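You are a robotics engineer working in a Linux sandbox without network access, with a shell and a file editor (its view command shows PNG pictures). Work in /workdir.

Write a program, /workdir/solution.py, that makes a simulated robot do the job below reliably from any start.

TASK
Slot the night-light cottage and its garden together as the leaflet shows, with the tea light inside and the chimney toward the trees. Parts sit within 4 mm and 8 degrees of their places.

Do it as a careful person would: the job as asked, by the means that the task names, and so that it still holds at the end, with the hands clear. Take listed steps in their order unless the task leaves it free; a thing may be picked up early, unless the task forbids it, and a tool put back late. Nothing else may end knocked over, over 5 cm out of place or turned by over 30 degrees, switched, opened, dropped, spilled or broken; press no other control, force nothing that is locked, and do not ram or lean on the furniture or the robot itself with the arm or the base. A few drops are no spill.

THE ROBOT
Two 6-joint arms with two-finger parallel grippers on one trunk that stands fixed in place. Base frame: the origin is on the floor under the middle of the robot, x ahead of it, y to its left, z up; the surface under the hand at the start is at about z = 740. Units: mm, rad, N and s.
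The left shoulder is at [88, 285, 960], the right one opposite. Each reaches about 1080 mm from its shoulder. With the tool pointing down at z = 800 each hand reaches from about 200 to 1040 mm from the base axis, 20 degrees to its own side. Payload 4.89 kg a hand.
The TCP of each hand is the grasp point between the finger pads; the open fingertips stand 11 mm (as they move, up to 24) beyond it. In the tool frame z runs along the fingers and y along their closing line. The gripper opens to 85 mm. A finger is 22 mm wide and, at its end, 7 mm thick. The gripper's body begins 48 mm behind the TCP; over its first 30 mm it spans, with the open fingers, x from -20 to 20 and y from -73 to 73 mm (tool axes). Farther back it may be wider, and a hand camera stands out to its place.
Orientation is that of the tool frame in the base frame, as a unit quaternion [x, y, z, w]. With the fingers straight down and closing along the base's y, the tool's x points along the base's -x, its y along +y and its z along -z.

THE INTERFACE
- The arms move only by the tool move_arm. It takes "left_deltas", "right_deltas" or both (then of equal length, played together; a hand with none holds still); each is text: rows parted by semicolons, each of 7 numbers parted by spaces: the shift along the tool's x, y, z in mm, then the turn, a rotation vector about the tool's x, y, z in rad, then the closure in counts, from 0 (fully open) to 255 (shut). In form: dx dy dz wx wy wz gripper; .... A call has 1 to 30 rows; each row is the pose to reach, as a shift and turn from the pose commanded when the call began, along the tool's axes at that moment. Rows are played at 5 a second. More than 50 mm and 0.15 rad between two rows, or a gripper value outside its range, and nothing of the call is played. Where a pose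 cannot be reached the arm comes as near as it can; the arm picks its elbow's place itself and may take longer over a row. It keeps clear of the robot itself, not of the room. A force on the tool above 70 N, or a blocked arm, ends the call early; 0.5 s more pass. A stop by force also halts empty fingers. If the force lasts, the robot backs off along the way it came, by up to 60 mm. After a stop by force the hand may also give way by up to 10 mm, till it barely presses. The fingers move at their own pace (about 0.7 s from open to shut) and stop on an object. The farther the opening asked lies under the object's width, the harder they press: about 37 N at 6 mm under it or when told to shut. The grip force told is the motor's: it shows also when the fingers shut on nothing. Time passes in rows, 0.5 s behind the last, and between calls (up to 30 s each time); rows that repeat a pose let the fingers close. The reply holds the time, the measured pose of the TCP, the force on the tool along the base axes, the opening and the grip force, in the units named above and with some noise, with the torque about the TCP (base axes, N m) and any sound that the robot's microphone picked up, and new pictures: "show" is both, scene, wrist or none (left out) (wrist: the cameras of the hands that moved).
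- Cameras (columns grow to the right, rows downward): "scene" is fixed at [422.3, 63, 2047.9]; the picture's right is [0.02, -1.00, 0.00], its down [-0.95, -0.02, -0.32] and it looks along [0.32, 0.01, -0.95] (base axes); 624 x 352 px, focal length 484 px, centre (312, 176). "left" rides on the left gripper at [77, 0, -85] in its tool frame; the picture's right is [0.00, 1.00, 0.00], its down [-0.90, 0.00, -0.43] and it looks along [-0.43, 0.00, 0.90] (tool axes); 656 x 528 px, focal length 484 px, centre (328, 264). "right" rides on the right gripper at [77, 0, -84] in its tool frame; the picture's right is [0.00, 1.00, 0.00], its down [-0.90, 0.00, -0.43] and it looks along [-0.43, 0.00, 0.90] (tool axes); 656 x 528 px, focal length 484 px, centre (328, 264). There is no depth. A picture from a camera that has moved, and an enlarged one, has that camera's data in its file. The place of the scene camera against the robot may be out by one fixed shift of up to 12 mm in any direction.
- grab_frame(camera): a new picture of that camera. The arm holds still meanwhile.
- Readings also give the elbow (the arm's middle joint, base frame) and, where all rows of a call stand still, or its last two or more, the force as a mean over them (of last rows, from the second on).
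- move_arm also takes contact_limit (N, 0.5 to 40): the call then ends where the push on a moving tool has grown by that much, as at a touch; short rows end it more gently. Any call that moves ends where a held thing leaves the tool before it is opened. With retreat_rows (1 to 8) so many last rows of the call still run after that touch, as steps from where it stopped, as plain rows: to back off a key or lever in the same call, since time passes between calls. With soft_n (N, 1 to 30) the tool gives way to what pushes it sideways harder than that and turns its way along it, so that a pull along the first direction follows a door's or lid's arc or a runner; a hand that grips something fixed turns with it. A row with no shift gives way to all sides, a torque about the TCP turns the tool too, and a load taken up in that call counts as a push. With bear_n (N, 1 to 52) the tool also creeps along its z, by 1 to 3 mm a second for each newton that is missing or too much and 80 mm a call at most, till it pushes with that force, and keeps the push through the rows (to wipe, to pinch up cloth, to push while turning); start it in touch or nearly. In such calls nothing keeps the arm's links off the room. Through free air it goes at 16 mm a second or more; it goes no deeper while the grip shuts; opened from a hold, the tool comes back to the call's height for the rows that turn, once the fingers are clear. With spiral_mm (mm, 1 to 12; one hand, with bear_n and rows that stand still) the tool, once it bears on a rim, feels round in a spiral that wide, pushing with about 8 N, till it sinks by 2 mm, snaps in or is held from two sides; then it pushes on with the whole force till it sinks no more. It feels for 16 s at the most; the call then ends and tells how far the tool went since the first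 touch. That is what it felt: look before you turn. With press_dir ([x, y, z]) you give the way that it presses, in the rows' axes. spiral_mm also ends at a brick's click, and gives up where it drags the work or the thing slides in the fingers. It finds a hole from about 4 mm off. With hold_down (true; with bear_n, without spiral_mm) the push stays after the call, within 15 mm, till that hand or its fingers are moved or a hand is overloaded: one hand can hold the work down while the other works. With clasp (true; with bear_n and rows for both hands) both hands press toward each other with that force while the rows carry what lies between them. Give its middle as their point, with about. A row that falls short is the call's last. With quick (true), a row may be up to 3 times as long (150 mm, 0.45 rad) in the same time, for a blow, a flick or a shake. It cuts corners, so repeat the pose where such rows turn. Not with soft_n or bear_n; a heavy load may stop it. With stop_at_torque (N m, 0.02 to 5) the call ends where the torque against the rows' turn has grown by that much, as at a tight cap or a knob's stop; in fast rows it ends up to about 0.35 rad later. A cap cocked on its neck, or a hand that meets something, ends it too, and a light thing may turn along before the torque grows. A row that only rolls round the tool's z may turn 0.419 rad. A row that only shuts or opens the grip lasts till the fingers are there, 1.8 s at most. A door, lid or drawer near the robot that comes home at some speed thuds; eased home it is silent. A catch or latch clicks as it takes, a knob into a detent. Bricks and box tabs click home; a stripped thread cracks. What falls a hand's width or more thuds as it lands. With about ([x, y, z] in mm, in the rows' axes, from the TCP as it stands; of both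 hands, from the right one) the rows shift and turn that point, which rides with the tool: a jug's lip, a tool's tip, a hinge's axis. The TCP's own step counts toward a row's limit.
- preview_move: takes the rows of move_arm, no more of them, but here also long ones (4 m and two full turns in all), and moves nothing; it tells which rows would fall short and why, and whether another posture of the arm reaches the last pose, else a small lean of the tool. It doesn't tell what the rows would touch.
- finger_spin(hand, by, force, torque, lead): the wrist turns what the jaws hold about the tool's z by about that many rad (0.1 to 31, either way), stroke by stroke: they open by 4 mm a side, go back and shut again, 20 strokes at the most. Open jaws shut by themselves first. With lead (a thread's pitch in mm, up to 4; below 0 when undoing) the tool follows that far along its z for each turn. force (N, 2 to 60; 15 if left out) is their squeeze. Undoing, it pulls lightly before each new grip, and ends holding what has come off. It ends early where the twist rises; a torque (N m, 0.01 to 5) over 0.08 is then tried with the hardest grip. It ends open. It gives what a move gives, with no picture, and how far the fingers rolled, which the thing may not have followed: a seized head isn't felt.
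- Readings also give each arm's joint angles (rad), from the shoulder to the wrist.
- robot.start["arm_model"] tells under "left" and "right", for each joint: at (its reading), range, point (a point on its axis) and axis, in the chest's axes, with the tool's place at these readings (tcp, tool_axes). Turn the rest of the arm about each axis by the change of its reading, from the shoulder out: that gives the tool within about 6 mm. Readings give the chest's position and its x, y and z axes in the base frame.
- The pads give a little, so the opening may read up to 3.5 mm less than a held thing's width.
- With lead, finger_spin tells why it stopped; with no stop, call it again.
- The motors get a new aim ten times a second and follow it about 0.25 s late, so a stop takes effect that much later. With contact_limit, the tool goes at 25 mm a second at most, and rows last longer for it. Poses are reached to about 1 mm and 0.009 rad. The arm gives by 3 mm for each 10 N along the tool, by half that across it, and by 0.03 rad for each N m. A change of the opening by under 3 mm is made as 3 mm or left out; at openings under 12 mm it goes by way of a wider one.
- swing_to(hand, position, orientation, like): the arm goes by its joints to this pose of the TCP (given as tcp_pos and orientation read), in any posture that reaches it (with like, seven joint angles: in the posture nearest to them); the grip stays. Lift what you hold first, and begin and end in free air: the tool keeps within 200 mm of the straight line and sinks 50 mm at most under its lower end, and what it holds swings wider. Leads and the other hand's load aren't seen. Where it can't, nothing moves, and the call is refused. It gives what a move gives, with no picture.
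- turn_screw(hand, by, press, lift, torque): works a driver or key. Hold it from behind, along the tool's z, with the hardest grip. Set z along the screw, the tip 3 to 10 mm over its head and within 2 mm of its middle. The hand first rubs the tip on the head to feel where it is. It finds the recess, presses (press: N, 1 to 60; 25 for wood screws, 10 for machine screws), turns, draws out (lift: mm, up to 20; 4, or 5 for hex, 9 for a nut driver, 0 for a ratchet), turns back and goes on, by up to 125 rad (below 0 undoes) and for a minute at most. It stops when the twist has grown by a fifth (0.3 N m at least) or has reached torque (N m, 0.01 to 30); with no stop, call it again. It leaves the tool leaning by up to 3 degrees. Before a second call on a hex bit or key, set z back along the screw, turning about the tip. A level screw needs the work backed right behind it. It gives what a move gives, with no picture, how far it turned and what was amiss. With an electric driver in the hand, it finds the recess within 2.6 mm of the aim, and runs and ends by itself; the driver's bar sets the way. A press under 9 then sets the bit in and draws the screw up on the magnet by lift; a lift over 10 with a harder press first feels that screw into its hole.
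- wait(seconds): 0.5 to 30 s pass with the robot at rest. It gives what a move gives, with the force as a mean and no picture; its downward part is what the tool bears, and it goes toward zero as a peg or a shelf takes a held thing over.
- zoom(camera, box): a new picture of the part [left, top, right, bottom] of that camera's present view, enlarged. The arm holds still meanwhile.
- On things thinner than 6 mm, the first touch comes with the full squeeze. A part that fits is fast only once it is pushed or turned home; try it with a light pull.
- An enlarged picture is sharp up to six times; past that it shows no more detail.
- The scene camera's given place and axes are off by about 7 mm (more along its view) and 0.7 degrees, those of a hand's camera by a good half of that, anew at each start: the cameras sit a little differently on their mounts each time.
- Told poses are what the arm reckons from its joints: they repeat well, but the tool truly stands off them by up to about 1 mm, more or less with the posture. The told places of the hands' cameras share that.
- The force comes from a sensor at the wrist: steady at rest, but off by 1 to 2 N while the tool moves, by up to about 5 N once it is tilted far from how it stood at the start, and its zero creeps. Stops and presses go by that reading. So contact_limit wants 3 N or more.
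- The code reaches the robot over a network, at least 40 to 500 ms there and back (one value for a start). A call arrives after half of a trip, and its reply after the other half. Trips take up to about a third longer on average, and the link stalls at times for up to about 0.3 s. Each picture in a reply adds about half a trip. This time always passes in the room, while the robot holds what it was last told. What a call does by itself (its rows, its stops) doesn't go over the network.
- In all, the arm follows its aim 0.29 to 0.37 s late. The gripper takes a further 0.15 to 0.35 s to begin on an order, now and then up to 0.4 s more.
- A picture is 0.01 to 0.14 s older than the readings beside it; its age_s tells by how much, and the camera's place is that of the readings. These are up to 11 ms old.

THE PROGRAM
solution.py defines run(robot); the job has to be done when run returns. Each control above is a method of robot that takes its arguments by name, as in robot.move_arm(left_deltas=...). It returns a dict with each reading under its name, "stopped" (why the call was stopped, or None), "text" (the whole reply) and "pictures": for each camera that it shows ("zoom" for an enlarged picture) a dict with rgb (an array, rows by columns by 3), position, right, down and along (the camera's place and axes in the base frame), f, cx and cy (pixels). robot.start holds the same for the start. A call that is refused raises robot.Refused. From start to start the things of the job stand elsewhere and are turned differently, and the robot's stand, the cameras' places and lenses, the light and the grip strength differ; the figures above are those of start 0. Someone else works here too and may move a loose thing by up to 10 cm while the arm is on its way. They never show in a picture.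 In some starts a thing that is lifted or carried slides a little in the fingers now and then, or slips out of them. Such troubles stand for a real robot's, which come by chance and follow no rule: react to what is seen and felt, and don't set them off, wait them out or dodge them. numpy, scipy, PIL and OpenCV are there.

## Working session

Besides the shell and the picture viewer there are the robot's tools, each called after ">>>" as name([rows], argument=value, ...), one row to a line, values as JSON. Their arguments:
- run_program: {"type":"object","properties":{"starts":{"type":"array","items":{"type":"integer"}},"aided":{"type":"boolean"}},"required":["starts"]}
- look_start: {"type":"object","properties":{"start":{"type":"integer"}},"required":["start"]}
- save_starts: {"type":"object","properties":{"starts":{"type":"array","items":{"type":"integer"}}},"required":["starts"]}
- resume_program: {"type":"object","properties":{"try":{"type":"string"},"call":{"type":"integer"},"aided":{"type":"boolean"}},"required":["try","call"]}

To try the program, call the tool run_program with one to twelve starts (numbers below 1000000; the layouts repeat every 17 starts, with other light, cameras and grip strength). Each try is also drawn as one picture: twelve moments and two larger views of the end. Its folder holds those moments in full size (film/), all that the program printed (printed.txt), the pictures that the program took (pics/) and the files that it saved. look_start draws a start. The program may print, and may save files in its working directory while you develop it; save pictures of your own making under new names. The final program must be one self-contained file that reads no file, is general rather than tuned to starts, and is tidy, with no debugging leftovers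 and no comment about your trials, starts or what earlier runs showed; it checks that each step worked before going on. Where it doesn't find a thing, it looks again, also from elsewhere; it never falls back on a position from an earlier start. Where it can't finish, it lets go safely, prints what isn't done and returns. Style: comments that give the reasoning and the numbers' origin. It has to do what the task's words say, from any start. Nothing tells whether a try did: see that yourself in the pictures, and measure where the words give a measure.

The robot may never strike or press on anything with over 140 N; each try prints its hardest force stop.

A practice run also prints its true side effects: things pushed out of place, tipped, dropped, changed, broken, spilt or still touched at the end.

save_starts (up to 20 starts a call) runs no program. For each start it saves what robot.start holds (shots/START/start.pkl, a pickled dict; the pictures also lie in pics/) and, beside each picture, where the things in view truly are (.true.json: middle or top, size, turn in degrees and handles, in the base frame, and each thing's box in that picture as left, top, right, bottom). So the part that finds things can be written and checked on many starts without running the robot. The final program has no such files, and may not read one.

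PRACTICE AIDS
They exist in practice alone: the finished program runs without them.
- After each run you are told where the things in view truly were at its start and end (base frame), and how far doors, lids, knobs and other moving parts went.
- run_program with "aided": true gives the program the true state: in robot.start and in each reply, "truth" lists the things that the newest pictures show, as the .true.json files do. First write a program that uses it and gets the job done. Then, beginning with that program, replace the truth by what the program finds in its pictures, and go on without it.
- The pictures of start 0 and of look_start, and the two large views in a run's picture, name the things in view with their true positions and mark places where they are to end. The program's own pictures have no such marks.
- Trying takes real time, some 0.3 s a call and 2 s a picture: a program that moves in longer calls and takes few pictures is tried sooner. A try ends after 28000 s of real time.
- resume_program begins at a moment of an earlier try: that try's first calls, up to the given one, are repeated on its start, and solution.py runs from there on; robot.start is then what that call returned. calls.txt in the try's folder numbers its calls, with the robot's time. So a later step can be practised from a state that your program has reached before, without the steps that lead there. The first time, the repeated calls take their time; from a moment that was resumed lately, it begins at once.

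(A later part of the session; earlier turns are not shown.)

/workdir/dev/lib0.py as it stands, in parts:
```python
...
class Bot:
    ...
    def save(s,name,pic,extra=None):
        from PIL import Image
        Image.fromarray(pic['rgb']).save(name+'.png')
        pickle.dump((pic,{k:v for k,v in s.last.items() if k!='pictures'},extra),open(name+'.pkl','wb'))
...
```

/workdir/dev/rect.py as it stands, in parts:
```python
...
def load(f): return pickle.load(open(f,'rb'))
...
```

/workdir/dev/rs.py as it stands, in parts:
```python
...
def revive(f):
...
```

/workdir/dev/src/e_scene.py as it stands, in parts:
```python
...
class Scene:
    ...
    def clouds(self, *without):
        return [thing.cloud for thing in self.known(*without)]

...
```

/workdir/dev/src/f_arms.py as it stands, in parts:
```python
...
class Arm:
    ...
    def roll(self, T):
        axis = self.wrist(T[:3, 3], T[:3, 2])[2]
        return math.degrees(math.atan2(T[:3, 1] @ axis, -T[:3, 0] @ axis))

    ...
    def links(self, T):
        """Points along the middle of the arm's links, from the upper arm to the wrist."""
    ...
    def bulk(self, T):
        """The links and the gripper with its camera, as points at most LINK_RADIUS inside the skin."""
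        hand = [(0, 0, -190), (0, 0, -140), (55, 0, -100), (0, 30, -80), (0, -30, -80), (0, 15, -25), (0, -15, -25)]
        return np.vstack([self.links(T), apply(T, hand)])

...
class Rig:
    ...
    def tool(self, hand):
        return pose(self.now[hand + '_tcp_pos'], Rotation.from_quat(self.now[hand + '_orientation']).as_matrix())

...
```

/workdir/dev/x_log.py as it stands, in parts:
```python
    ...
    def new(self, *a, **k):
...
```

```bash
cd /workdir; grep -c "STOP .* blocked" runs/01[5-8]_*/log.txt | grep -v ":0"; cd dev; cat > t_blk.py <<'E'
from rs import *
np.set_printoptions(precision=1,suppress=True,linewidth=200)
for n in (225,922,1039):
    j,_,_=revive('/workdir/runs/018_start78/trouble_%04d.pkl'%n)
    T=j.tool('left'); a=j.arms['left']
    print(n,'tcp',T[:3,3],'along',T[:3,2]*100,'roll',a.roll(T),'elbow',j.now['left_elbow'],'joints',np.degrees(j.now['left_joint angles']))
    L=a.links(T); print(' model max y',L[np.argmax(L[:,1])], 'elbow',L[11],L[12], 'wrist',L[-6:].tolist() and L[-4],L[-1]); print(' chest',j.now['chest position'], j.now['left_wrist_force'])
    print(' things max y',np.vstack(j.scene.clouds(j.scene.leaflet))[:,1].max())
L=a.links(a.rest); print('rest',L[np.argmax(L[:,1])],a.bulk(a.rest)[:,1].max())
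E
python3 t_blk.py
```

```text
runs/018_start78/log.txt:8
225 tcp [678.  301.8 972.2] along [ 17.6 -17.9 -96.8] roll 48.70508133883208 elbow [177.0, 425.0, 1369.0] joints [ -5.9  16.    0.  101.  126.1  78.7 -48.6]
 model max y [ 523.3  468.3 1190.5] elbow [ 176.   432.1 1368.5] [ 176.   432.1 1368.5] wrist [ 537.2  335.  1190.5] [ 635.4  345.2 1206.4]
 chest [0.1, 0.2, 960.2] [0.1, -1.0, -0.4]
 things max y 322.53249297573734
922 tcp [774.  215.6 871.4] along [-61.2 -61.2 -50.1] roll -22.45400348518442 elbow [461.1, 449.0, 1099.2] joints [-5.2 70.9  0.  22.9 40.9 56.3 22.4]
 model max y [ 850.   491.7 1072.5] elbow [ 460.4  456.3 1098. ] [ 460.4  456.3 1098. ] wrist [ 862.1  358.2 1072.5] [922.1 363.7 992.7]
 chest [0.3, -0.0, 960.2] [1.5, -3.0, 1.8]
 things max y 219.3360660525534
1039 tcp [ 616.1  274.  1040.2] along [ -5.4 -33.3 -94.1] roll 76.7599900884179 elbow [138.9, 423.1, 1378.1] joints [ -7.   10.7   0.   94.   98.9  71.1 -76.8]
 model max y [ 514.1  475.5 1277.9] elbow [ 137.8  429.5 1377.5] [ 137.8  429.5 1377.5] wrist [ 530.4  342.5 1277.9] [ 629.2  354.6 1268. ]
 chest [0.1, -0.0, 960.2] [0.2, -1.8, 0.6]
 things max y 219.3360660525534
rest [ 278.7  478.5 1282. ] 478.5497878975957
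```

View /workdir/runs/018_start78/film.png

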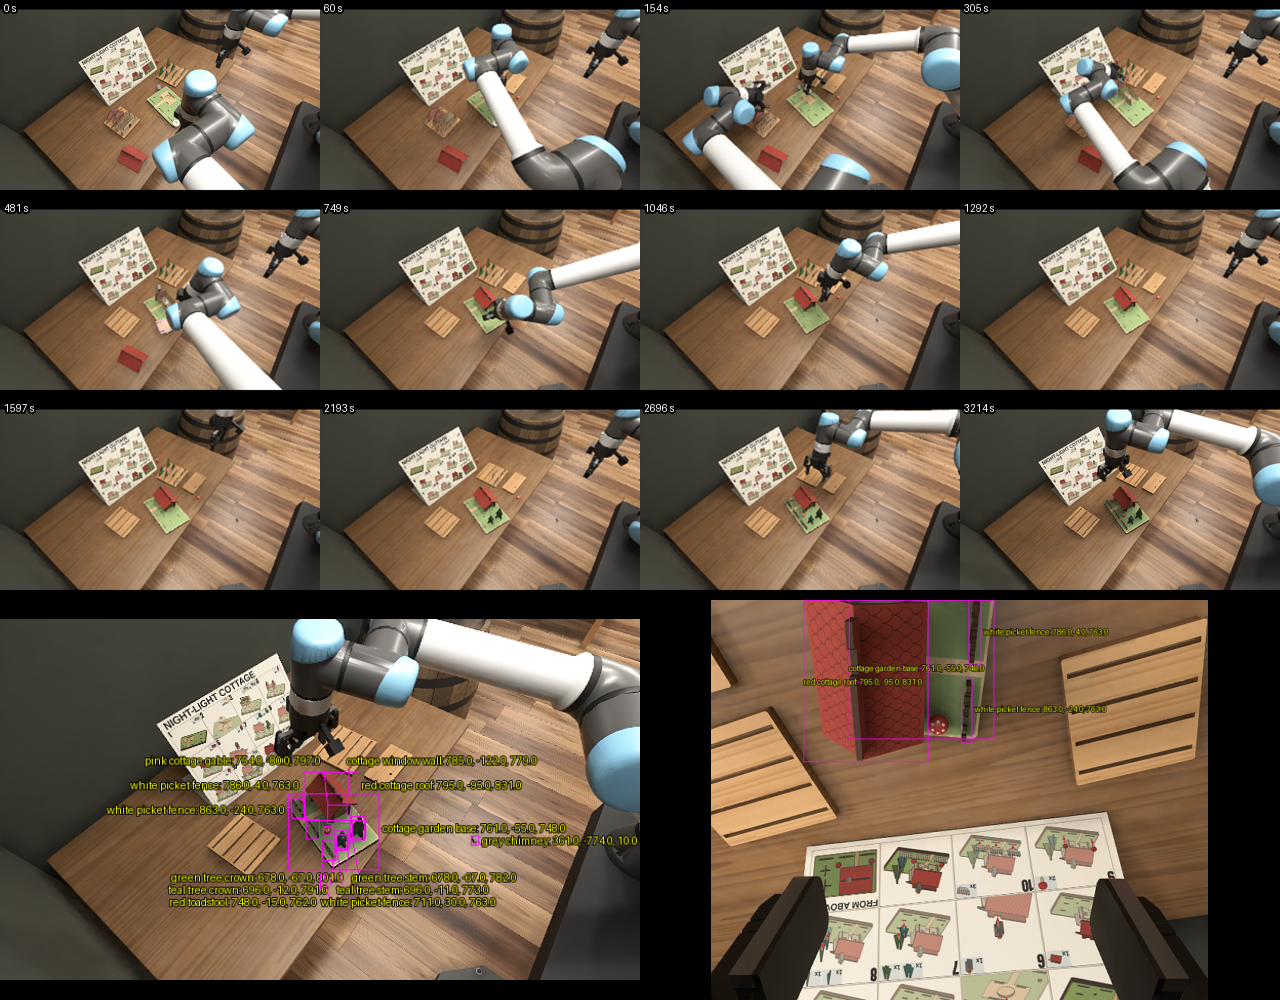

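```bash
cd /workdir; ls runs/018_start78/pics | head -8; ls runs/018_start78/film; cat runs/018_start78/pics/000_scene.json; ls shots; ls runs | tr '\n' ' '
```

```text
000_left.json
000_left.png
000_right.json
000_right.png
000_scene.json
000_scene.png
004_left.json
004_left.png
00_0s.png
01_60s.png
02_154s.png
03_305s.png
04_481s.png
05_749s.png
06_1046s.png
07_1292s.png
08_1597s.png
09_2193s.png
10_2696s.png
11_3214s.png
{"position": [461.6, 375.4, 1631.4], "right": [-0.7991, -0.6012, 0.0], "down": [-0.4982, 0.6621, -0.5598], "along": [0.3366, -0.4474, -0.8286], "f": 340.5, "cx": 312.0, "cy": 176.0, "age_s": 0.078}0
1
10
1000
1001
11
12
13
14
15
16
17
18
2
22
3
34
4
5
5003
6
7
77777
8
9
```

>>> save_starts(starts=[78,61])

```text
shots/78: start.pkl, pics/000_scene.true.json, pics/000_right.true.json, pics/000_left.true.json
shots/61: start.pkl, pics/000_scene.true.json, pics/000_right.true.json, pics/000_left.true.json
```

```bash
cd /workdir; python3 - <<'E'
from PIL import Image
ims=[Image.open('shots/%s/pics/000_%s.png'%(s,c)).convert('RGB') for s in (78,61,10) for c in ('scene','left')]
W=Image.new('RGB',(1290,1590))
for k,i in enumerate(ims): W.paste(i,((k%2)*630,(k//2)*530))
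W.save('dev/a.png')
E
for s in 78 61 10; do cat shots/$s/pics/000_scene.json; echo; cat shots/$s/pics/000_left.json; echo; done
```

```text
{"position": [461.6, 375.4, 1631.4], "right": [-0.7991, -0.6012, 0.0], "down": [-0.4982, 0.6621, -0.5598], "along": [0.3366, -0.4474, -0.8286], "f": 340.5, "cx": 312.0, "cy": 176.0, "age_s": 0.078}
{"position": [474.3, 107.0, 1108.7], "right": [0.0001, 1.0, -0.0007], "down": [0.9025, 0.0003, 0.4307], "along": [0.4307, -0.0007, -0.9025], "f": 484.1, "cx": 328.0, "cy": 264.0, "age_s": 0.076}
{"position": [-27.9, -856.8, 2071.1], "right": [0.6789, -0.7342, 0.0], "down": [-0.5284, -0.4886, -0.6944], "along": [0.5098, 0.4714, -0.7196], "f": 483.6, "cx": 312.0, "cy": 176.0, "age_s": 0.081}
{"position": [512.8, 168.8, 1095.8], "right": [-0.0013, 1.0, 0.0005], "down": [0.9031, 0.001, 0.4294], "along": [0.4294, 0.0011, -0.9031], "f": 484.1, "cx": 328.0, "cy": 264.0, "age_s": 0.028}
{"position": [624.9, 174.1, 1763.8], "right": [-0.8248, -0.5655, 0.0], "down": [-0.5386, 0.7855, -0.3047], "along": [0.1723, -0.2513, -0.9524], "f": 326.7, "cx": 312.0, "cy": 176.0, "age_s": 0.1}
{"position": [473.7, 104.7, 1102.8], "right": [0.0013, 1.0, 0.0022], "down": [0.9026, -0.0021, 0.4306], "along": [0.4306, 0.0013, -0.9026], "f": 484.1, "cx": 328.0, "cy": 264.0, "age_s": 0.03}
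```

View /workdir/dev/a.png

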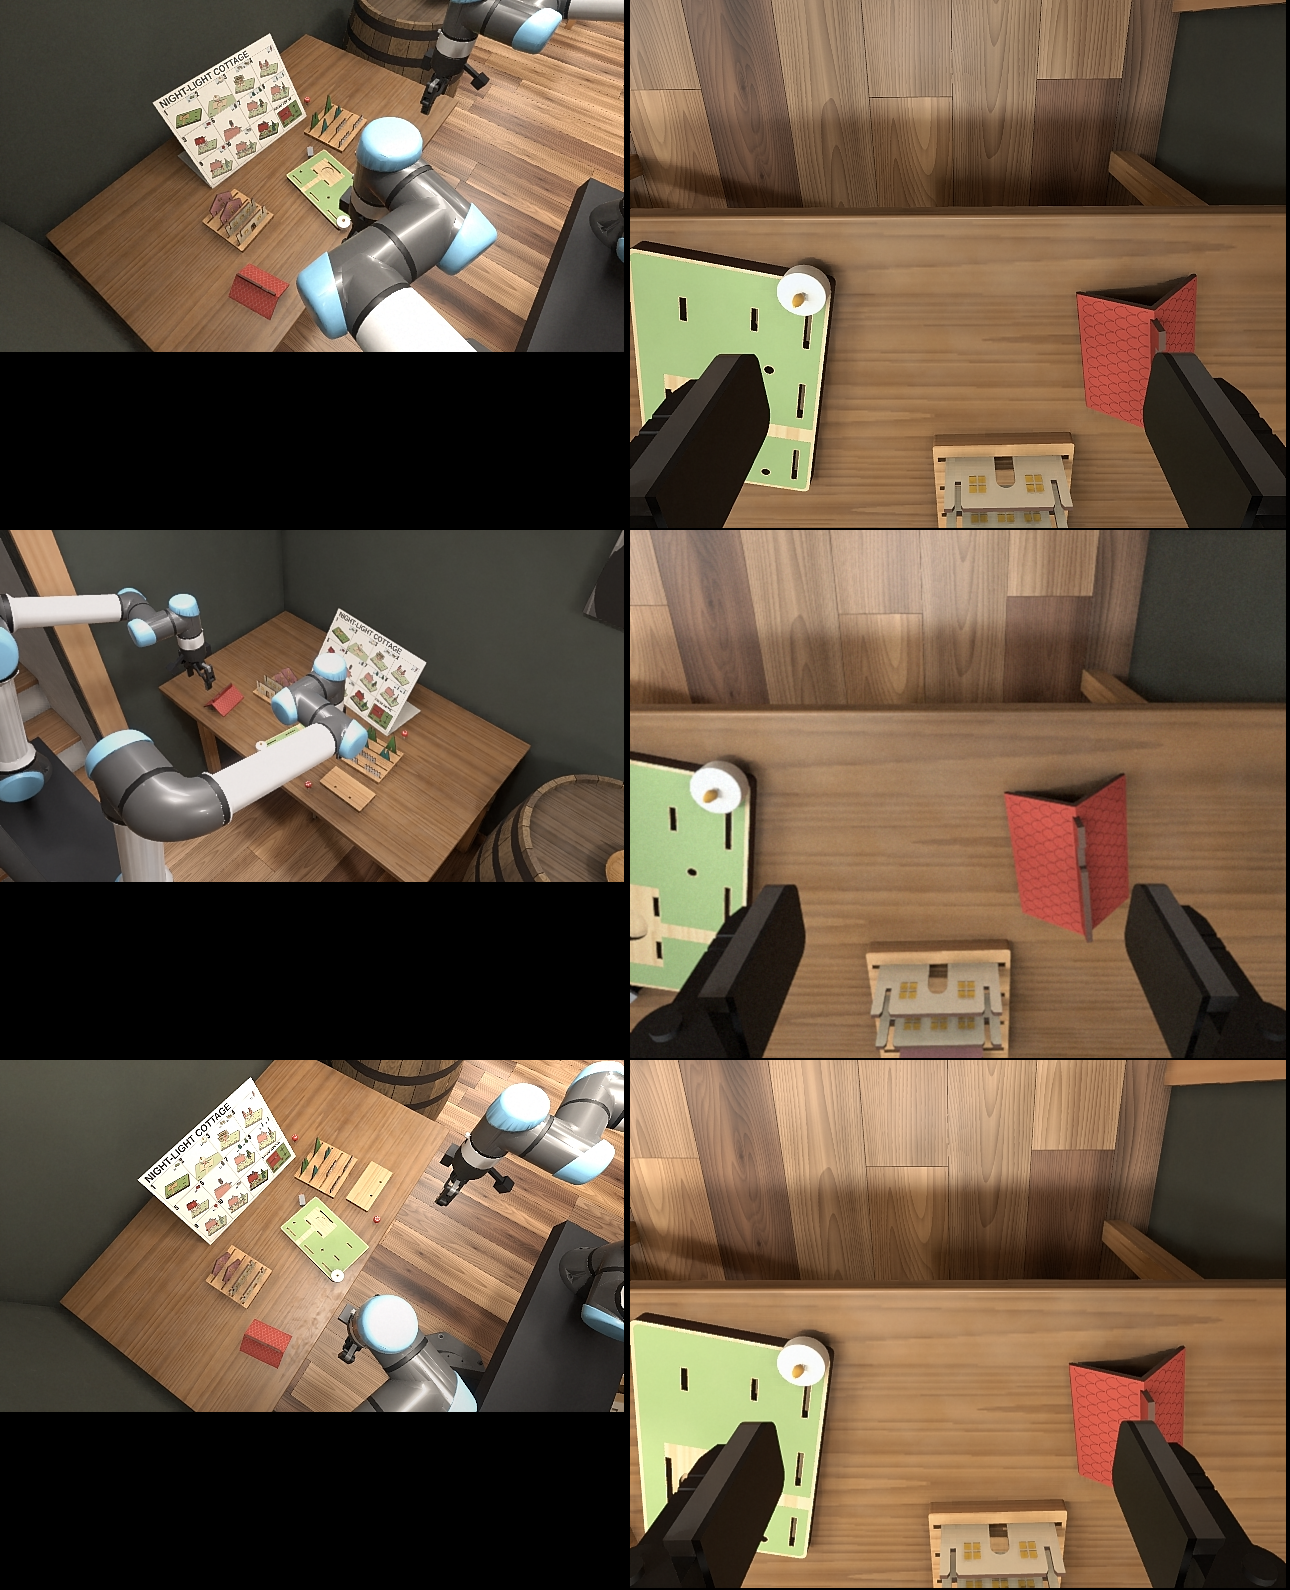

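```bash
cd /workdir; python3 - <<'E'
import json,numpy as np,pickle
np.set_printoptions(precision=0,suppress=True,linewidth=200)
def hit(s,c,u,v,z):
    d=json.load(open('shots/%s/pics/000_%s.json'%(s,c))); r=np.array(d['along'])+np.array(d['right'])*(u-d['cx'])/d['f']+np.array(d['down'])*(v-d['cy'])/d['f']
    p=np.array(d['position']); return p+r*(z-p[2])/r[2]
print('table corner',hit(10,'scene',62,243,740),hit(10,'scene',195,350,740),hit(78,'scene',47,236,740),hit(61,'scene',286,81,740),hit(61,'scene',160,158,740))
print('wall foot',hit(61,'left',518,2,0),hit(61,'left',500,168,0),hit(78,'left',543,15,0),hit(78,'left',520,170,0),hit(10,'left',538,25,0),hit(10,'left',517,175,0))
for s in list(range(17))+[61,78,1000,1001,5003,77777]:
    st=pickle.load(open('shots/%d/start.pkl'%s,'rb')); print(s,s%17,np.array(st['left_tcp_pos']),np.array(st['left_elbow']),np.array(st['right_tcp_pos']),np.array(st['right_elbow']),np.degrees(st['left_joint angles']))
E
```

```text
table corner [1324.  520.  740.] [791. 514. 740.] [1299.  507.  740.] [1289.  528.  740.] [579. 525. 740.]
wall foot [455. 548.   0.] [790. 564.   0.] [441. 544.   0.] [761. 552.   0.] [459. 536.   0.] [772. 546.   0.]
0 0 [ 680.  413. 1055.] [ 179.  438. 1368.] [ 707. -268. 1004.] [ 232. -408. 1348.] [-12.  16.   0.  84. 100.  90. -12.]
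1 1 [ 677.  283. 1025.] [ 198.  413. 1362.] [ 613. -284. 1015.] [ 141. -413. 1377.] [  0.  19.   0.  85. 104.  90.   1.]
2 2 [ 580.  272. 1055.] [ 101.  412. 1383.] [ 633. -348. 1024.] [ 146. -422. 1376.] [  2.   6.   0.  97. 103.  90.   2.]
3 3 [608. 184. 997.] [ 168.  393. 1370.] [ 376. -632. 1055.] [ -10. -309. 1364.] [ 10.  15.   0.  94. 110.  90.  10.]
4 4 [ 581.  278. 1030.] [ 107.  412. 1382.] [ 600. -283. 1069.] [ 115. -413. 1381.] [  1.   6.   0. 100. 106.  90.   1.]
5 5 [ 625.  225. 1075.] [ 154.  403. 1374.] [ 679. -305. 1072.] [ 186. -417. 1366.] [ 6. 13.  0. 85. 98. 90.  6.]
6 6 [ 660.  325. 1086.] [ 164.  420. 1372.] [ 580. -212.  995.] [ 137. -402. 1378.] [-4. 14.  0. 83. 97. 90. -4.]
7 7 [555. 228. 989.] [ 111.  407. 1382.] [ 392. -614.  981.] [   1. -337. 1373.] [  7.   7.   0. 105. 113.  90.   7.]
8 8 [ 543.  137. 1078.] [ 112.  397. 1381.] [ 514. -224. 1030.] [  60. -413. 1385.] [17.  8.  0. 91. 99. 90. 17.]
9 9 [ 609.  190. 1014.] [ 163.  395. 1372.] [ 638. -280. 1063.] [ 154. -412. 1375.] [ 10.  14.   0.  93. 107.  90.  10.]
10 10 [ 550.  106. 1018.] [ 144.  383. 1375.] [ 544. -292. 1040.] [  64. -413. 1385.] [ 19.  12.   0.  94. 107.  90.  19.]
11 11 [ 640.  186. 1033.] [ 186.  391. 1365.] [ 696. -310.  987.] [ 220. -419. 1354.] [ 10.  18.   0.  86. 103.  90.  10.]
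12 12 [ 539.  287. 1019.] [  67.  413. 1385.] [ 554. -215. 1039.] [  98. -408. 1383.] [ -0.   1.   0. 107. 109.  90.  -0.]
13 13 [ 620.  290. 1000.] [ 150.  414. 1375.] [ 679. -198.  997.] [ 226. -390. 1350.] [ -1.  12.   0.  98. 110.  90.  -0.]
14 14 [663. 346. 985.] [ 186.  426. 1366.] [ 515. -220. 1038.] [  60. -413. 1385.] [ -6.  17.   0.  94. 111.  90.  -6.]
15 15 [ 647.  294. 1029.] [ 166.  414. 1372.] [ 572. -192. 1001.] [ 135. -399. 1378.] [ -1.  14.   0.  90. 105.  90.  -1.]
16 16 [ 602.  188. 1065.] [ 146.  398. 1376.] [ 518. -213. 1080.] [  57. -413. 1385.] [ 10.  12.   0.  88. 100.  90.  10.]
61 10 [ 590.  170. 1011.] [ 154.  393. 1374.] [ 630. -329. 1054.] [ 139. -419. 1378.] [ 12.  13.   0.  95. 108.  90.  12.]
78 10 [ 550.  107. 1024.] [ 142.  384. 1375.] [ 614. -323. 1022.] [ 131. -418. 1379.] [ 19.  12.   0.  94. 106.  90.  19.]
1000 14 [ 670.  285. 1013.] [ 194.  413. 1363.] [ 618. -180. 1064.] [ 163. -394. 1371.] [  0.  18.   0.  88. 106.  90.   0.]
1001 15 [565. 294. 981.] [ 106.  414. 1383.] [ 612. -243. 1042.] [ 142. -407. 1377.] [ -1.   6.   0. 108. 114.  90.  -1.]
5003 5 [612. 155. 992.] [ 183.  384. 1365.] [ 583. -239. 1039.] [ 117. -408. 1381.] [ 13.  17.   0.  92. 110.  90.  13.]
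77777 2 [ 660.  326. 1037.] [ 171.  420. 1370.] [ 392. -618.  993.] [  -1. -334. 1372.] [ -4.  15.   0.  88. 104.  90.  -4.]
```

```bash
cd /workdir; python3 - <<'E'
import json,numpy as np,cv2
from PIL import Image
def rect(f):
    d=json.load(open(f+'.json')); im=np.array(Image.open(f+'.png').convert('RGB'))
    ys=np.arange(950,-951,-5.); xs=np.arange(1450,349,-5.)
    P=np.stack(np.broadcast_arrays(xs[:,None],ys[None,:],740.),-1)-d['position']
    z=P@d['along']; u=P@d['right']/z*d['f']+d['cx']; v=P@d['down']/z*d['f']+d['cy']
    o=cv2.remap(im,u.astype('f4'),v.astype('f4'),cv2.INTER_LINEAR)
    for y in (500,600,700,800,-500,-600,-700,-800): cv2.line(o,(int((950-y)/5),0),(int((950-y)/5),o.shape[0]),(0,255,255) if abs(y)==600 else (90,90,160),1)
    return o
W=np.zeros((6*225,3*385,3),'u1')
for s in range(17):
    o=rect('shots/%d/pics/000_scene'%s); cv2.putText(o,str(s),(170,18),0,.6,(255,255,0),2); W[s//3*225:s//3*225+o.shape[0],s%3*385:s%3*385+o.shape[1]]=o
Image.fromarray(W).save('dev/a.png')
E
cat dev/src/c_vision.py | head -90; grep -n "TONES" -A14 dev/src/b_shapes.py dev/src/a_head.py | head -50
```

```text
# ---------------------------------------------------------------- pictures

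TO_TONE = np.array([[1 / 3, 1, 0], [1 / 3, -1, -1], [1 / 3, 0, 1]], np.float32)
TONE_TABLE = np.array(list(TONES.values()), np.float32)


def tone_of(materials, facing):
    """The tone to expect on faces whose normals rise by 'facing'; the light comes from above."""
    upright, level = TONE_TABLE[materials, 0], TONE_TABLE[materials, 1]
    return upright + (level - upright) * np.clip(facing, 0, 1).astype(np.float32)[..., None]


def misfit(tones, wanted):
    """How ill tones match, from 0 to 1. Shadow darkens and gloss pales, so those two count for less."""
    bright, red, blue = np.moveaxis(tones - wanted, -1, 0)
    vivid = np.hypot(wanted[..., 1], wanted[..., 2]) + 1e-3
    grain = 0.025 + 0.04 * np.maximum(4.3 - tones[..., 0], 0)
    pale = (red * wanted[..., 1] + blue * wanted[..., 2]) / vivid / (grain + 0.1 * vivid)
    hue = (red * wanted[..., 2] - blue * wanted[..., 1]) / vivid / (grain + 0.03 * vivid)
    square = np.maximum(bright * 5, bright * -2.5) ** 2 + pale ** 2 + hue ** 2
    return square / (square + 9)


class View:
    """One picture with its camera. 'fix' corrects the camera's told pose, which may still be 'slack' mm off."""

    def __init__(self, picture, fix=np.eye(4), cast=np.zeros(3), slack=0.0):
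        axes = np.c_[picture['right'], picture['down'], picture['along']]
        self.told = pose(picture['position'], Rotation.from_matrix(axes).as_matrix())
        self.T = self.told @ fix
        self.f, self.centre = picture['f'], np.array([picture['cx'], picture['cy']])
        self.rgb, self.cast, self.slack = np.asarray(picture['rgb']), cast, slack
        self.hands = []                  # the grippers as they stood, for they hide things

    @property
    def size(self):
        return np.array(self.rgb.shape[1::-1])

    def project(self, points):
        """Pixel places (0 at the picture's rim) and depths."""
        p = (np.asarray(points) - self.T[:3, 3]) @ self.T[:3, :3]
        return p[..., :2] / np.maximum(p[..., 2:], 1) * self.f + self.centre, p[..., 2]

    def ray(self, pixel):
        d = (np.asarray(pixel, float) - self.centre) / self.f
        return unit(np.concatenate([d, np.ones_like(d[..., :1])], -1) @ self.T[:3, :3].T)

    def on_level(self, pixel, z):
        d = self.ray(pixel)
        return self.T[:3, 3] + d * (z - self.T[2, 3]) / np.minimum(d[..., 2:], -0.05)

    def inside(self, pixels, rim=0):
        return np.all((pixels > rim) & (pixels < self.size - rim), axis=-1)

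    def logs(self):
        """Logarithms of the colours, in which shade is a mere offset; 10 counts keep grain in the dark down."""
        return np.log(cv2.GaussianBlur(self.rgb.astype(np.float32), (0, 0), 0.8) + 10)

    def tones(self, logs):
        return logs @ TO_TONE - self.cast.astype(np.float32)


def sample(image, pixels):
    """The image's values at pixel places of shape (n, m, 2)."""
    return cv2.remap(image, (pixels - 0.5).astype(np.float32), None, cv2.INTER_LINEAR, borderMode=cv2.BORDER_REPLICATE)


def clip_near(loop):
    """The part of a loop (camera frame) that lies in front of the camera."""
    kept = []
    for a, b in zip(loop, np.roll(loop, -1, 0)):
        if a[2] >= 5:
            kept.append(a)
        if (a[2] >= 5) != (b[2] >= 5):
            kept.append(a + (b - a) * (5 - a[2]) / (b[2] - a[2]))
    return np.array(kept).reshape(-1, 3)


class Drawing:
    """What a view should show: for each pixel the thing, its face, its material and 1 / depth."""

    def __init__(self, view, things):
        self.things = list(things) + view.hands
        width, height = view.size
        self.nearness = np.zeros((height, width), np.float32)
        code = np.zeros((height, width), np.int32)
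        owners, faces, materials, facing = [-1], [-1], [MATERIAL['table']], [1]
        xs, ys = [((np.arange(n) + 0.5 - c) / view.f).astype(np.float32) for n, c in zip(view.size, view.centre)]
dev/src/b_shapes.py:6:TONES = {
dev/src/b_shapes.py-7-    'table': ((4.3, 0.29, -0.35), (4.78, 0.26, -0.32)), 'rack': ((4.4, 0.35, -0.43), (5.1, 0.24, -0.35)),
dev/src/b_shapes.py-8-    'lawn': ((4.7, -0.12, -0.4), (5.2, -0.12, -0.37)), 'ply': ((4.8, 0.17, -0.32), (5.35, 0.11, -0.25)),
dev/src/b_shapes.py-9-    'cut': ((3.85, 0.3, -0.24), (4.44, 0.27, -0.18)), 'cream': ((4.89, 0.14, -0.23), (5.4, 0.07, -0.14)),
dev/src/b_shapes.py-10-    'pane': ((4.55, 0.25, -0.72), (5.1, 0.18, -0.7)), 'pink': ((4.67, 0.36, -0.08), (5.22, 0.28, -0.03)),
dev/src/b_shapes.py-11-    'tile': ((4.05, 0.86, -0.22), (4.75, 0.75, -0.14)), 'green': ((4.33, -0.24, -0.54), (4.8, -0.28, -0.48)),
dev/src/b_shapes.py-12-    'teal': ((4.42, -0.52, -0.11), (4.9, -0.56, -0.05)), 'picket': ((5.05, 0.11, -0.14), (5.5, 0.02, -0.05)),
dev/src/b_shapes.py-13-    'stone': ((4.47, 0.07, -0.09), (5.08, 0.02, -0.03)), 'pot': ((4.59, 0.49, -0.36), (5.03, 0.42, -0.34)),
dev/src/b_shapes.py-14-    'cap': ((4.3, 1.05, -0.24), (4.85, 0.88, -0.13)), 'stalk': ((4.5, 0.2, -0.29), (5.3, 0.09, -0.18)),
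dev/src/b_shapes.py-15-    'wax': ((5.0, 0.05, -0.15), (5.5, 0.0, -0.04)), 'flame': ((4.95, 0.26, -0.72), (5.2, 0.2, -0.6)),
dev/src/b_shapes.py-16-    'paper': ((5.1, 0.05, -0.1), (5.5, 0.02, -0.06)), 'pad': ((3.8, 0.13, -0.18), (4.1, 0.1, -0.12)),
dev/src/b_shapes.py-17-    'other': ((3.7, 0.14, -0.16), (4.0, 0.1, -0.12)),
dev/src/b_shapes.py-18-}
dev/src/b_shapes.py:19:MATERIAL = {name: i for i, name in enumerate(TONES)}
dev/src/b_shapes.py-20-STANDING = pose(R=np.c_[X, Z, -Y])     # an outline's (x, y) become a standing plate's (x, z)
dev/src/b_shapes.py-21-END_ON = pose(R=np.c_[Y, Z, X])        # an outline's (x, y) become the (y, z) of a cross section
dev/src/b_shapes.py-22-
dev/src/b_shapes.py-23-
dev/src/b_shapes.py-24-def loop_area(loop):
dev/src/b_shapes.py-25-    """The vector normal to a flat loop whose length is the loop's area."""
dev/src/b_shapes.py-26-    return np.cross(loop, np.roll(loop, -1, 0)).sum(0) / 2
dev/src/b_shapes.py-27-
dev/src/b_shapes.py-28-
dev/src/b_shapes.py-29-def wound(outline, sense=1):
dev/src/b_shapes.py-30-    """The outline running anticlockwise, or for sense -1 clockwise."""
dev/src/b_shapes.py-31-    flat = np.c_[np.asarray(outline, float), np.zeros(len(outline))]
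dev/src/b_shapes.py-32-    return flat if loop_area(flat)[2] * sense > 0 else flat[::-1]
dev/src/b_shapes.py-33-
```

View /workdir/dev/a.png

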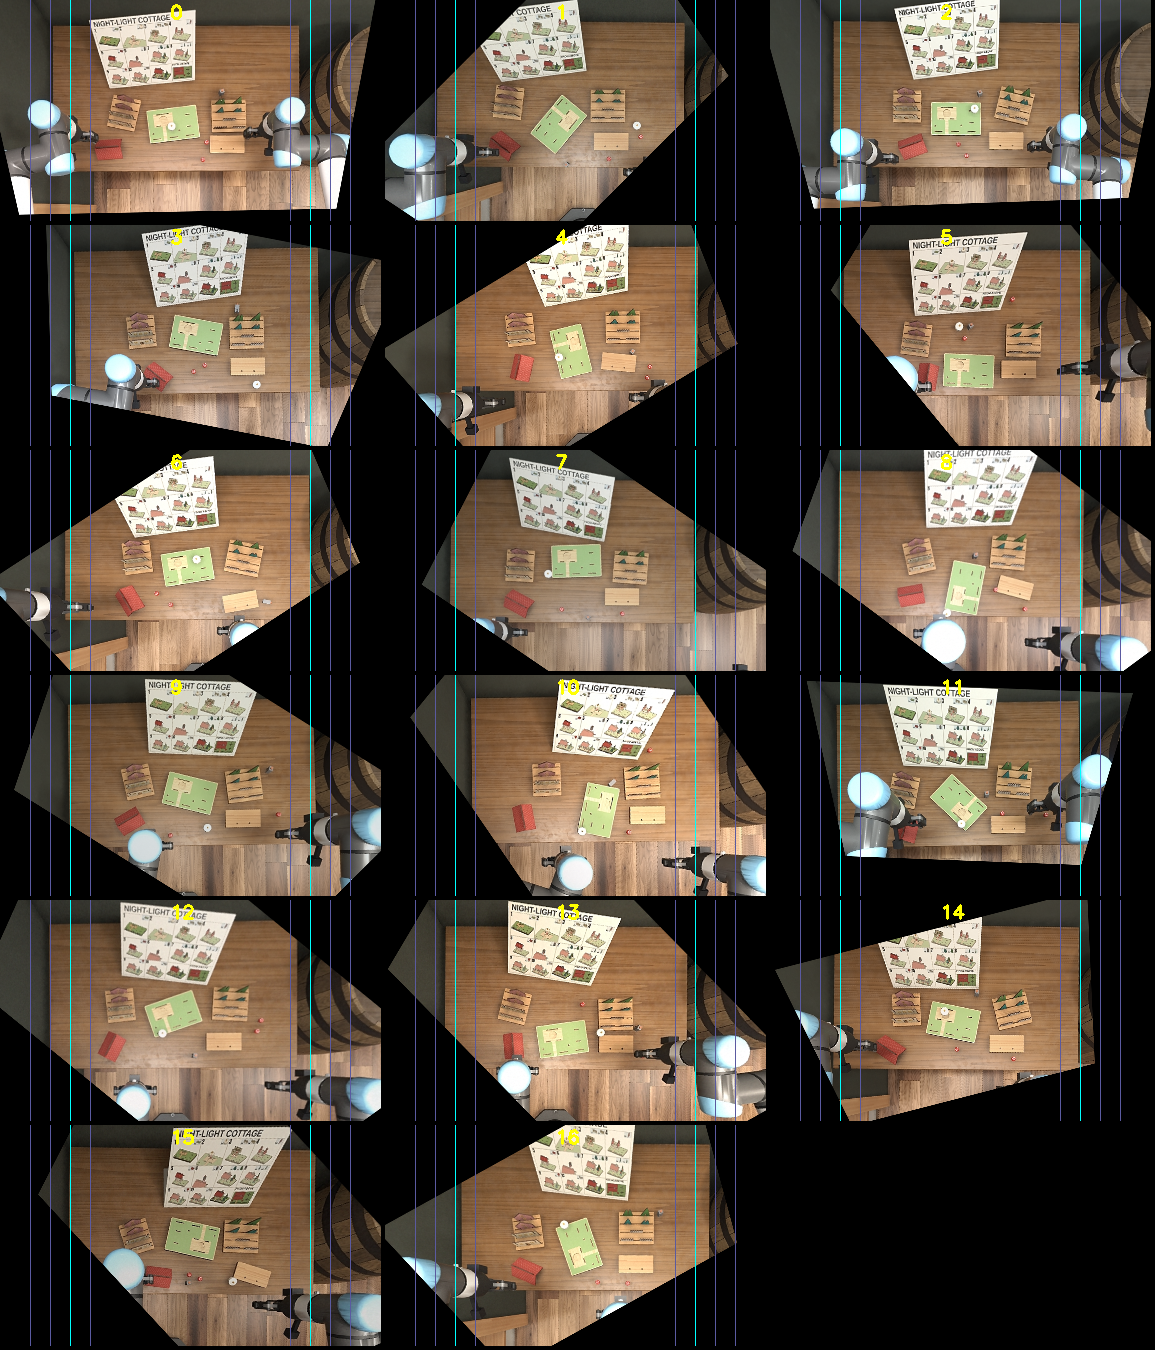

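```bash
cd /workdir; python3 - <<'E'
import json,numpy as np,cv2
from PIL import Image
def rect(f,Z):
    d=json.load(open(f+'.json')); im=np.array(Image.open(f+'.png').convert('RGB'))
    ys=np.arange(-500,-1500,-4.); xs=np.arange(1450,549,-4.)
    P=np.stack(np.broadcast_arrays(xs[:,None],ys[None,:],Z),-1)-d['position']
    z=P@d['along']; u=P@d['right']/z*d['f']+d['cx']; v=P@d['down']/z*d['f']+d['cy']
    o=cv2.remap(im,u.astype('f4'),v.astype('f4'),cv2.INTER_LINEAR); o=np.clip(o*1.6,0,255).astype('u1')
    for y in range(-600,-1500,-100): cv2.line(o,(int((-500-y)/4),0),(int((-500-y)/4),8),(0,255,255),1)
    return o
rows=[]
for s in (61,78,10):
    rows.append(np.hstack([rect('shots/%d/pics/000_scene'%s,float(Z)) for Z in (740,820,900,980)]))
Image.fromarray(np.vstack(rows)).save('dev/a.png')
E
grep -n "keeps_in\|\.rest\b\|\.bound" dev/src/*.py | cut -c1-190; sed -n 90,200p dev/src/c_vision.py | head -0; sed -n 1,219p dev/src/g_grips.py | sed -n '95,219p'
```

```text
dev/src/c_vision.py:108:                x, y, w, h = cv2.boundingRect(loops[0])
dev/src/f_arms.py:22:        self.rest = tool_pose((410, 375 * self.side, 1040), -Z, Y)
dev/src/f_arms.py:24:        self.bound = 560 if hand == 'left' else 750
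dev/src/f_arms.py:73:    def keeps_in(self, T):
dev/src/f_arms.py:74:        return np.max(self.side * self.bulk(T)[:, 1]) + LINK_RADIUS < self.bound
dev/src/g_grips.py:129:            if (pads < 0.2 or rest < 1.5 or arm.spare(stage) < 0 or not arm.keeps_in(stage)
dev/src/g_grips.py:134:        return worst if all(between_arms(self.arms, {hand: T, other: self.arms[other].rest}) >= APART for T in waiting) else np.inf
dev/src/h_mover.py:114:        rest = self.arms[hand].rest
dev/src/h_mover.py:126:            others = beside or [self.tool(other) if other in self.loads else self.arms[other].rest]
dev/src/h_mover.py:127:            if (arm.spare(T) > 5 and T[0, 3] > 450 and T[2, 2] < -0.6 and arm.keeps_in(T)
dev/src/i_hands.py:211:        return (arm.spare(T) > 3 and np.all(np.greater(room.gripper(T, 0, 8), (2.5, 6))) and arm.keeps_in(T)
dev/src/i_hands.py:212:                and between_arms(self.arms, {hand: T, other: self.arms[other].rest}) > APART)
dev/src/j_job.py:241:        self.arms['left'].bound = max(self.arms['left'].bound, points[:, 1].max() + 160)
    stems = [Place(colour + ' stem', shift(*spot, BASE_TOP - TAB), TAB) for colour, spot in TREES.items()]
    crowns = [Place(colour + ' crown', shift(*spot, BASE_TOP) @ across, SHAPES[stem.kind].high[2] - TAB, [stem])
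              for stem, (colour, spot) in zip(stems, TREES.items())]
    garden = [Place(kind, shift(*spot, BASE_TOP - TAB), TAB, name='%s %d' % (kind, k + 1))
              for kind, spots in (('toadstool', TOADSTOOLS), ('fence', FENCES)) for k, spot in enumerate(spots)]
    return [light] + walls + gables + [roof, chimney] + stems + crowns + garden


HOVER = 12.0         # a part waits this far over its first touch while it is measured
APPROACH = 42.0      # the fingers come and go along their own axis over this length
LIFT = 16.0          # a part is first lifted this far straight up, clear of a rack's slot


class Planner:
    """Chooses hands and grips for one part, by reach, by room, and by how upright the tool can stay."""

    def __init__(self, arms, things, part):
        self.arms, self.part = arms, part
        self.room = Room(thing.cloud for thing in things if thing is not part)

    def strain(self, hand, T, tilt_cost):
        arm, tilt = self.arms[hand], math.degrees(math.acos(min(1.0, max(-1.0, -T[2, 2]))))
        spare = arm.spare(T) if tilt < 72 else -1
        if spare < 0:
            return np.inf
        across = -arm.side * (T[1, 3] - TOOL_LENGTH * T[1, 2])          # how far the wrist is on the other arm's side
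        return tilt_cost * tilt + 0.3 * max(0, 30 - spare) + max(0, 8 - spare) + 0.05 * abs(arm.roll(T)) + 0.08 * max(0, across)

    def crowding(self, hand, grip, T, rise):
        """The cost of having little room at T, on the fingers' way to it, and on the part's way up from it."""
        arm, worst, other = self.arms[hand], 0.0, OTHER[hand]
        stages = [(T @ shift(z=-back), grip.opening) for back in (0, APPROACH / 2, APPROACH)]
        for stage, opening in stages + [(moved(T, up * Z), grip.width) for up in np.linspace(0, rise, int(rise / 20) + 2)]:
            pads, rest = self.room.gripper(stage, opening, 8)
            if (pads < 0.2 or rest < 1.5 or arm.spare(stage) < 0 or not arm.keeps_in(stage)
                    or self.room.balls(arm.links(stage)[-9:], LINK_RADIUS) < 8):
                return np.inf
            worst = max(worst, 6 * (4 - pads), 8 * (7 - rest))
        waiting = [moved(stages[-1][0], up * Z) for up in (0, 60, 120)]
        return worst if all(between_arms(self.arms, {hand: T, other: self.arms[other].rest}) >= APART for T in waiting) else np.inf

    def options(self, hands, grips, poses, tilt_cost, rise):
        """For each hand and grip: a lower bound of its cost, and a function for its true cost and the part's best pose."""
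        def best(hand, grip, ranked):
            found = np.inf, None
            for strain, k in ranked:
                if strain < found[0]:
                    found = min(found, (strain + self.crowding(hand, grip, poses[k] @ grip.G, rise), poses[k]), key=lambda e: e[0])
            return found
        table = {}
        for hand, grip in itertools.product(hands, grips):
            ranked = sorted((self.strain(hand, T @ grip.G, tilt_cost), k) for k, T in enumerate(poses))
            if ranked[0][0] < np.inf:
                table[hand, grip] = ranked[0][0], functools.lru_cache(functools.partial(best, hand, grip, ranked))
        return table

    def takes(self, hands=HANDS, T=None):
        poses = [(self.part.T if T is None else T) @ same for same in alike(self.part.kind)]
        return self.options(hands, grips_of(self.part.kind), poses, 0.5, LIFT)

    def puts(self, target, depth, hands=HANDS, grips=None):
        grips = grips or [grip for grip in grips_of(self.part.kind) if grip.fine]
        grips = [grip for grip in grips if angle(target[:3, :3] @ grip.G[:3, 2], -Z) < 55]
        return self.options(hands, grips, [target @ same for same in alike(self.part.kind)], 1.0, depth + HOVER)

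    def stands(self, poses, hands=HANDS, grips=None):
        """The ways to stand the part upright at one of the poses."""
        grips = [grip for grip in grips or grips_of(self.part.kind) if angle(grip.G[:3, 2], -Z) < 65]
        return self.options(hands, grips, poses, 0.5, LIFT) if poses else {}

    @staticmethod
    def ranked(*tables, most=1):
        """The cheapest hands and grips that all tables allow, as (cost, hand, grip, the part's pose by each table)."""
        keys = [key for key in tables[0] if all(key in table for table in tables)]
        found = []
        for bound, key in sorted(((key[1].cost + sum(table[key][0] for table in tables), key) for key in keys), key=lambda e: e[0]):
            if len(found) >= most and bound >= found[most - 1][0]:
                break
            if all(table[key][1]()[0] < np.inf for table in tables):
                costs, poses = zip(*[table[key][1]() for table in tables])
                found = sorted(found + [(key[1].cost + sum(costs), *key, *poses)], key=lambda e: e[0])
        return found[:most]

    def meeting(self, hand, first, second):
        """A pose of the part in the air at which 'hand' holds it by the first grip and the other hand by the second."""
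        a, b, side = first[:3, 2], second[:3, 2], self.arms[hand].side
        if not 40 < angle(a, b) < 140:
            return np.inf, None
        # Both tools lean alike from their own sides, then the pair is turned and tipped until both arms are at ease.
        level, best = inv(tool_pose(self.part.shape.middle, -(a + b), side * (b - a))), (np.inf, None)
        # Farther out is better, for a part that slips there stays on the table.
        for x, yaw, ahead, aside in itertools.product((750, 705, 660), (0, 25, -25, 50, -50), (0, -20, 15), (0, 20, -20)):
            T = shift(x, 0, TABLE + 190) @ turn(Y, ahead) @ turn(X, aside) @ turn(Z, yaw) @ level
            stages = [(hand, T @ first), (OTHER[hand], T @ second)]
            cost = sum(self.strain(who, tool, 0.1) + self.strain(who, tool @ shift(z=-80), 0.1) for who, tool in stages) / 2
            cost += 0.25 * (750 - x)
            if (cost < best[0] and all(min(self.room.gripper(tool, 85)) > 20 for _, tool in stages)
                    and self.room.balls(apply(T, self.part.shape.cloud)) > 20 and between_arms(self.arms, dict(stages), False) > APART):
                best = cost, T
        return best

    def handovers(self, takes, puts):
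        """The cheapest way to pass the part on: (cost, the take, the put, the second grip's pose, the meeting)."""
        best, pairs = (np.inf,), [(take, put) for take in takes for put in puts if take[1] != put[1]]
        clouds = {take[2]: Room([apply(take[2].G, gripper_cloud(round(o))) for o in (take[2].width, take[2].opening)], -1e4)
                  for take in takes}
        for take, put in sorted(pairs, key=lambda pair: pair[0][0] + pair[1][0]):
            if take[0] + put[0] + 15 >= best[0]:
                break
            for same in alike(self.part.kind)[::3 if self.part.kind in ROUND else 1]:
                second, room = same @ put[2].G, clouds[take[2]]
                least = min(room.gripper(second, put[2].opening, 10))
                if least > 3 and min(room.gripper(second @ shift(z=-25), put[2].opening, 4)
                                     + room.gripper(take[2].G @ shift(z=25) @ inv(take[2].G) @ second, put[2].width, 4)) > 2:
                    cost, T = self.meeting(take[1], take[2].G, second)
                    best = min(best, (take[0] + put[0] + cost + 6 * (10 - least), take, put, second, T), key=lambda e: e[0])
        return best


def between_arms(arms, tools, hands_too=True):
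    """The room between the two arms. Hands that are to meet are left out against each other."""
    bulks = {hand: arms[hand].bulk(tools[hand]) for hand in HANDS}
    owns = bulks if hands_too else {hand: arms[hand].links(tools[hand]) for hand in HANDS}
    return min(norm(owns[hand][:, None] - bulks[OTHER[hand]], axis=2).min() for hand in HANDS) - 2 * LINK_RADIUS
```

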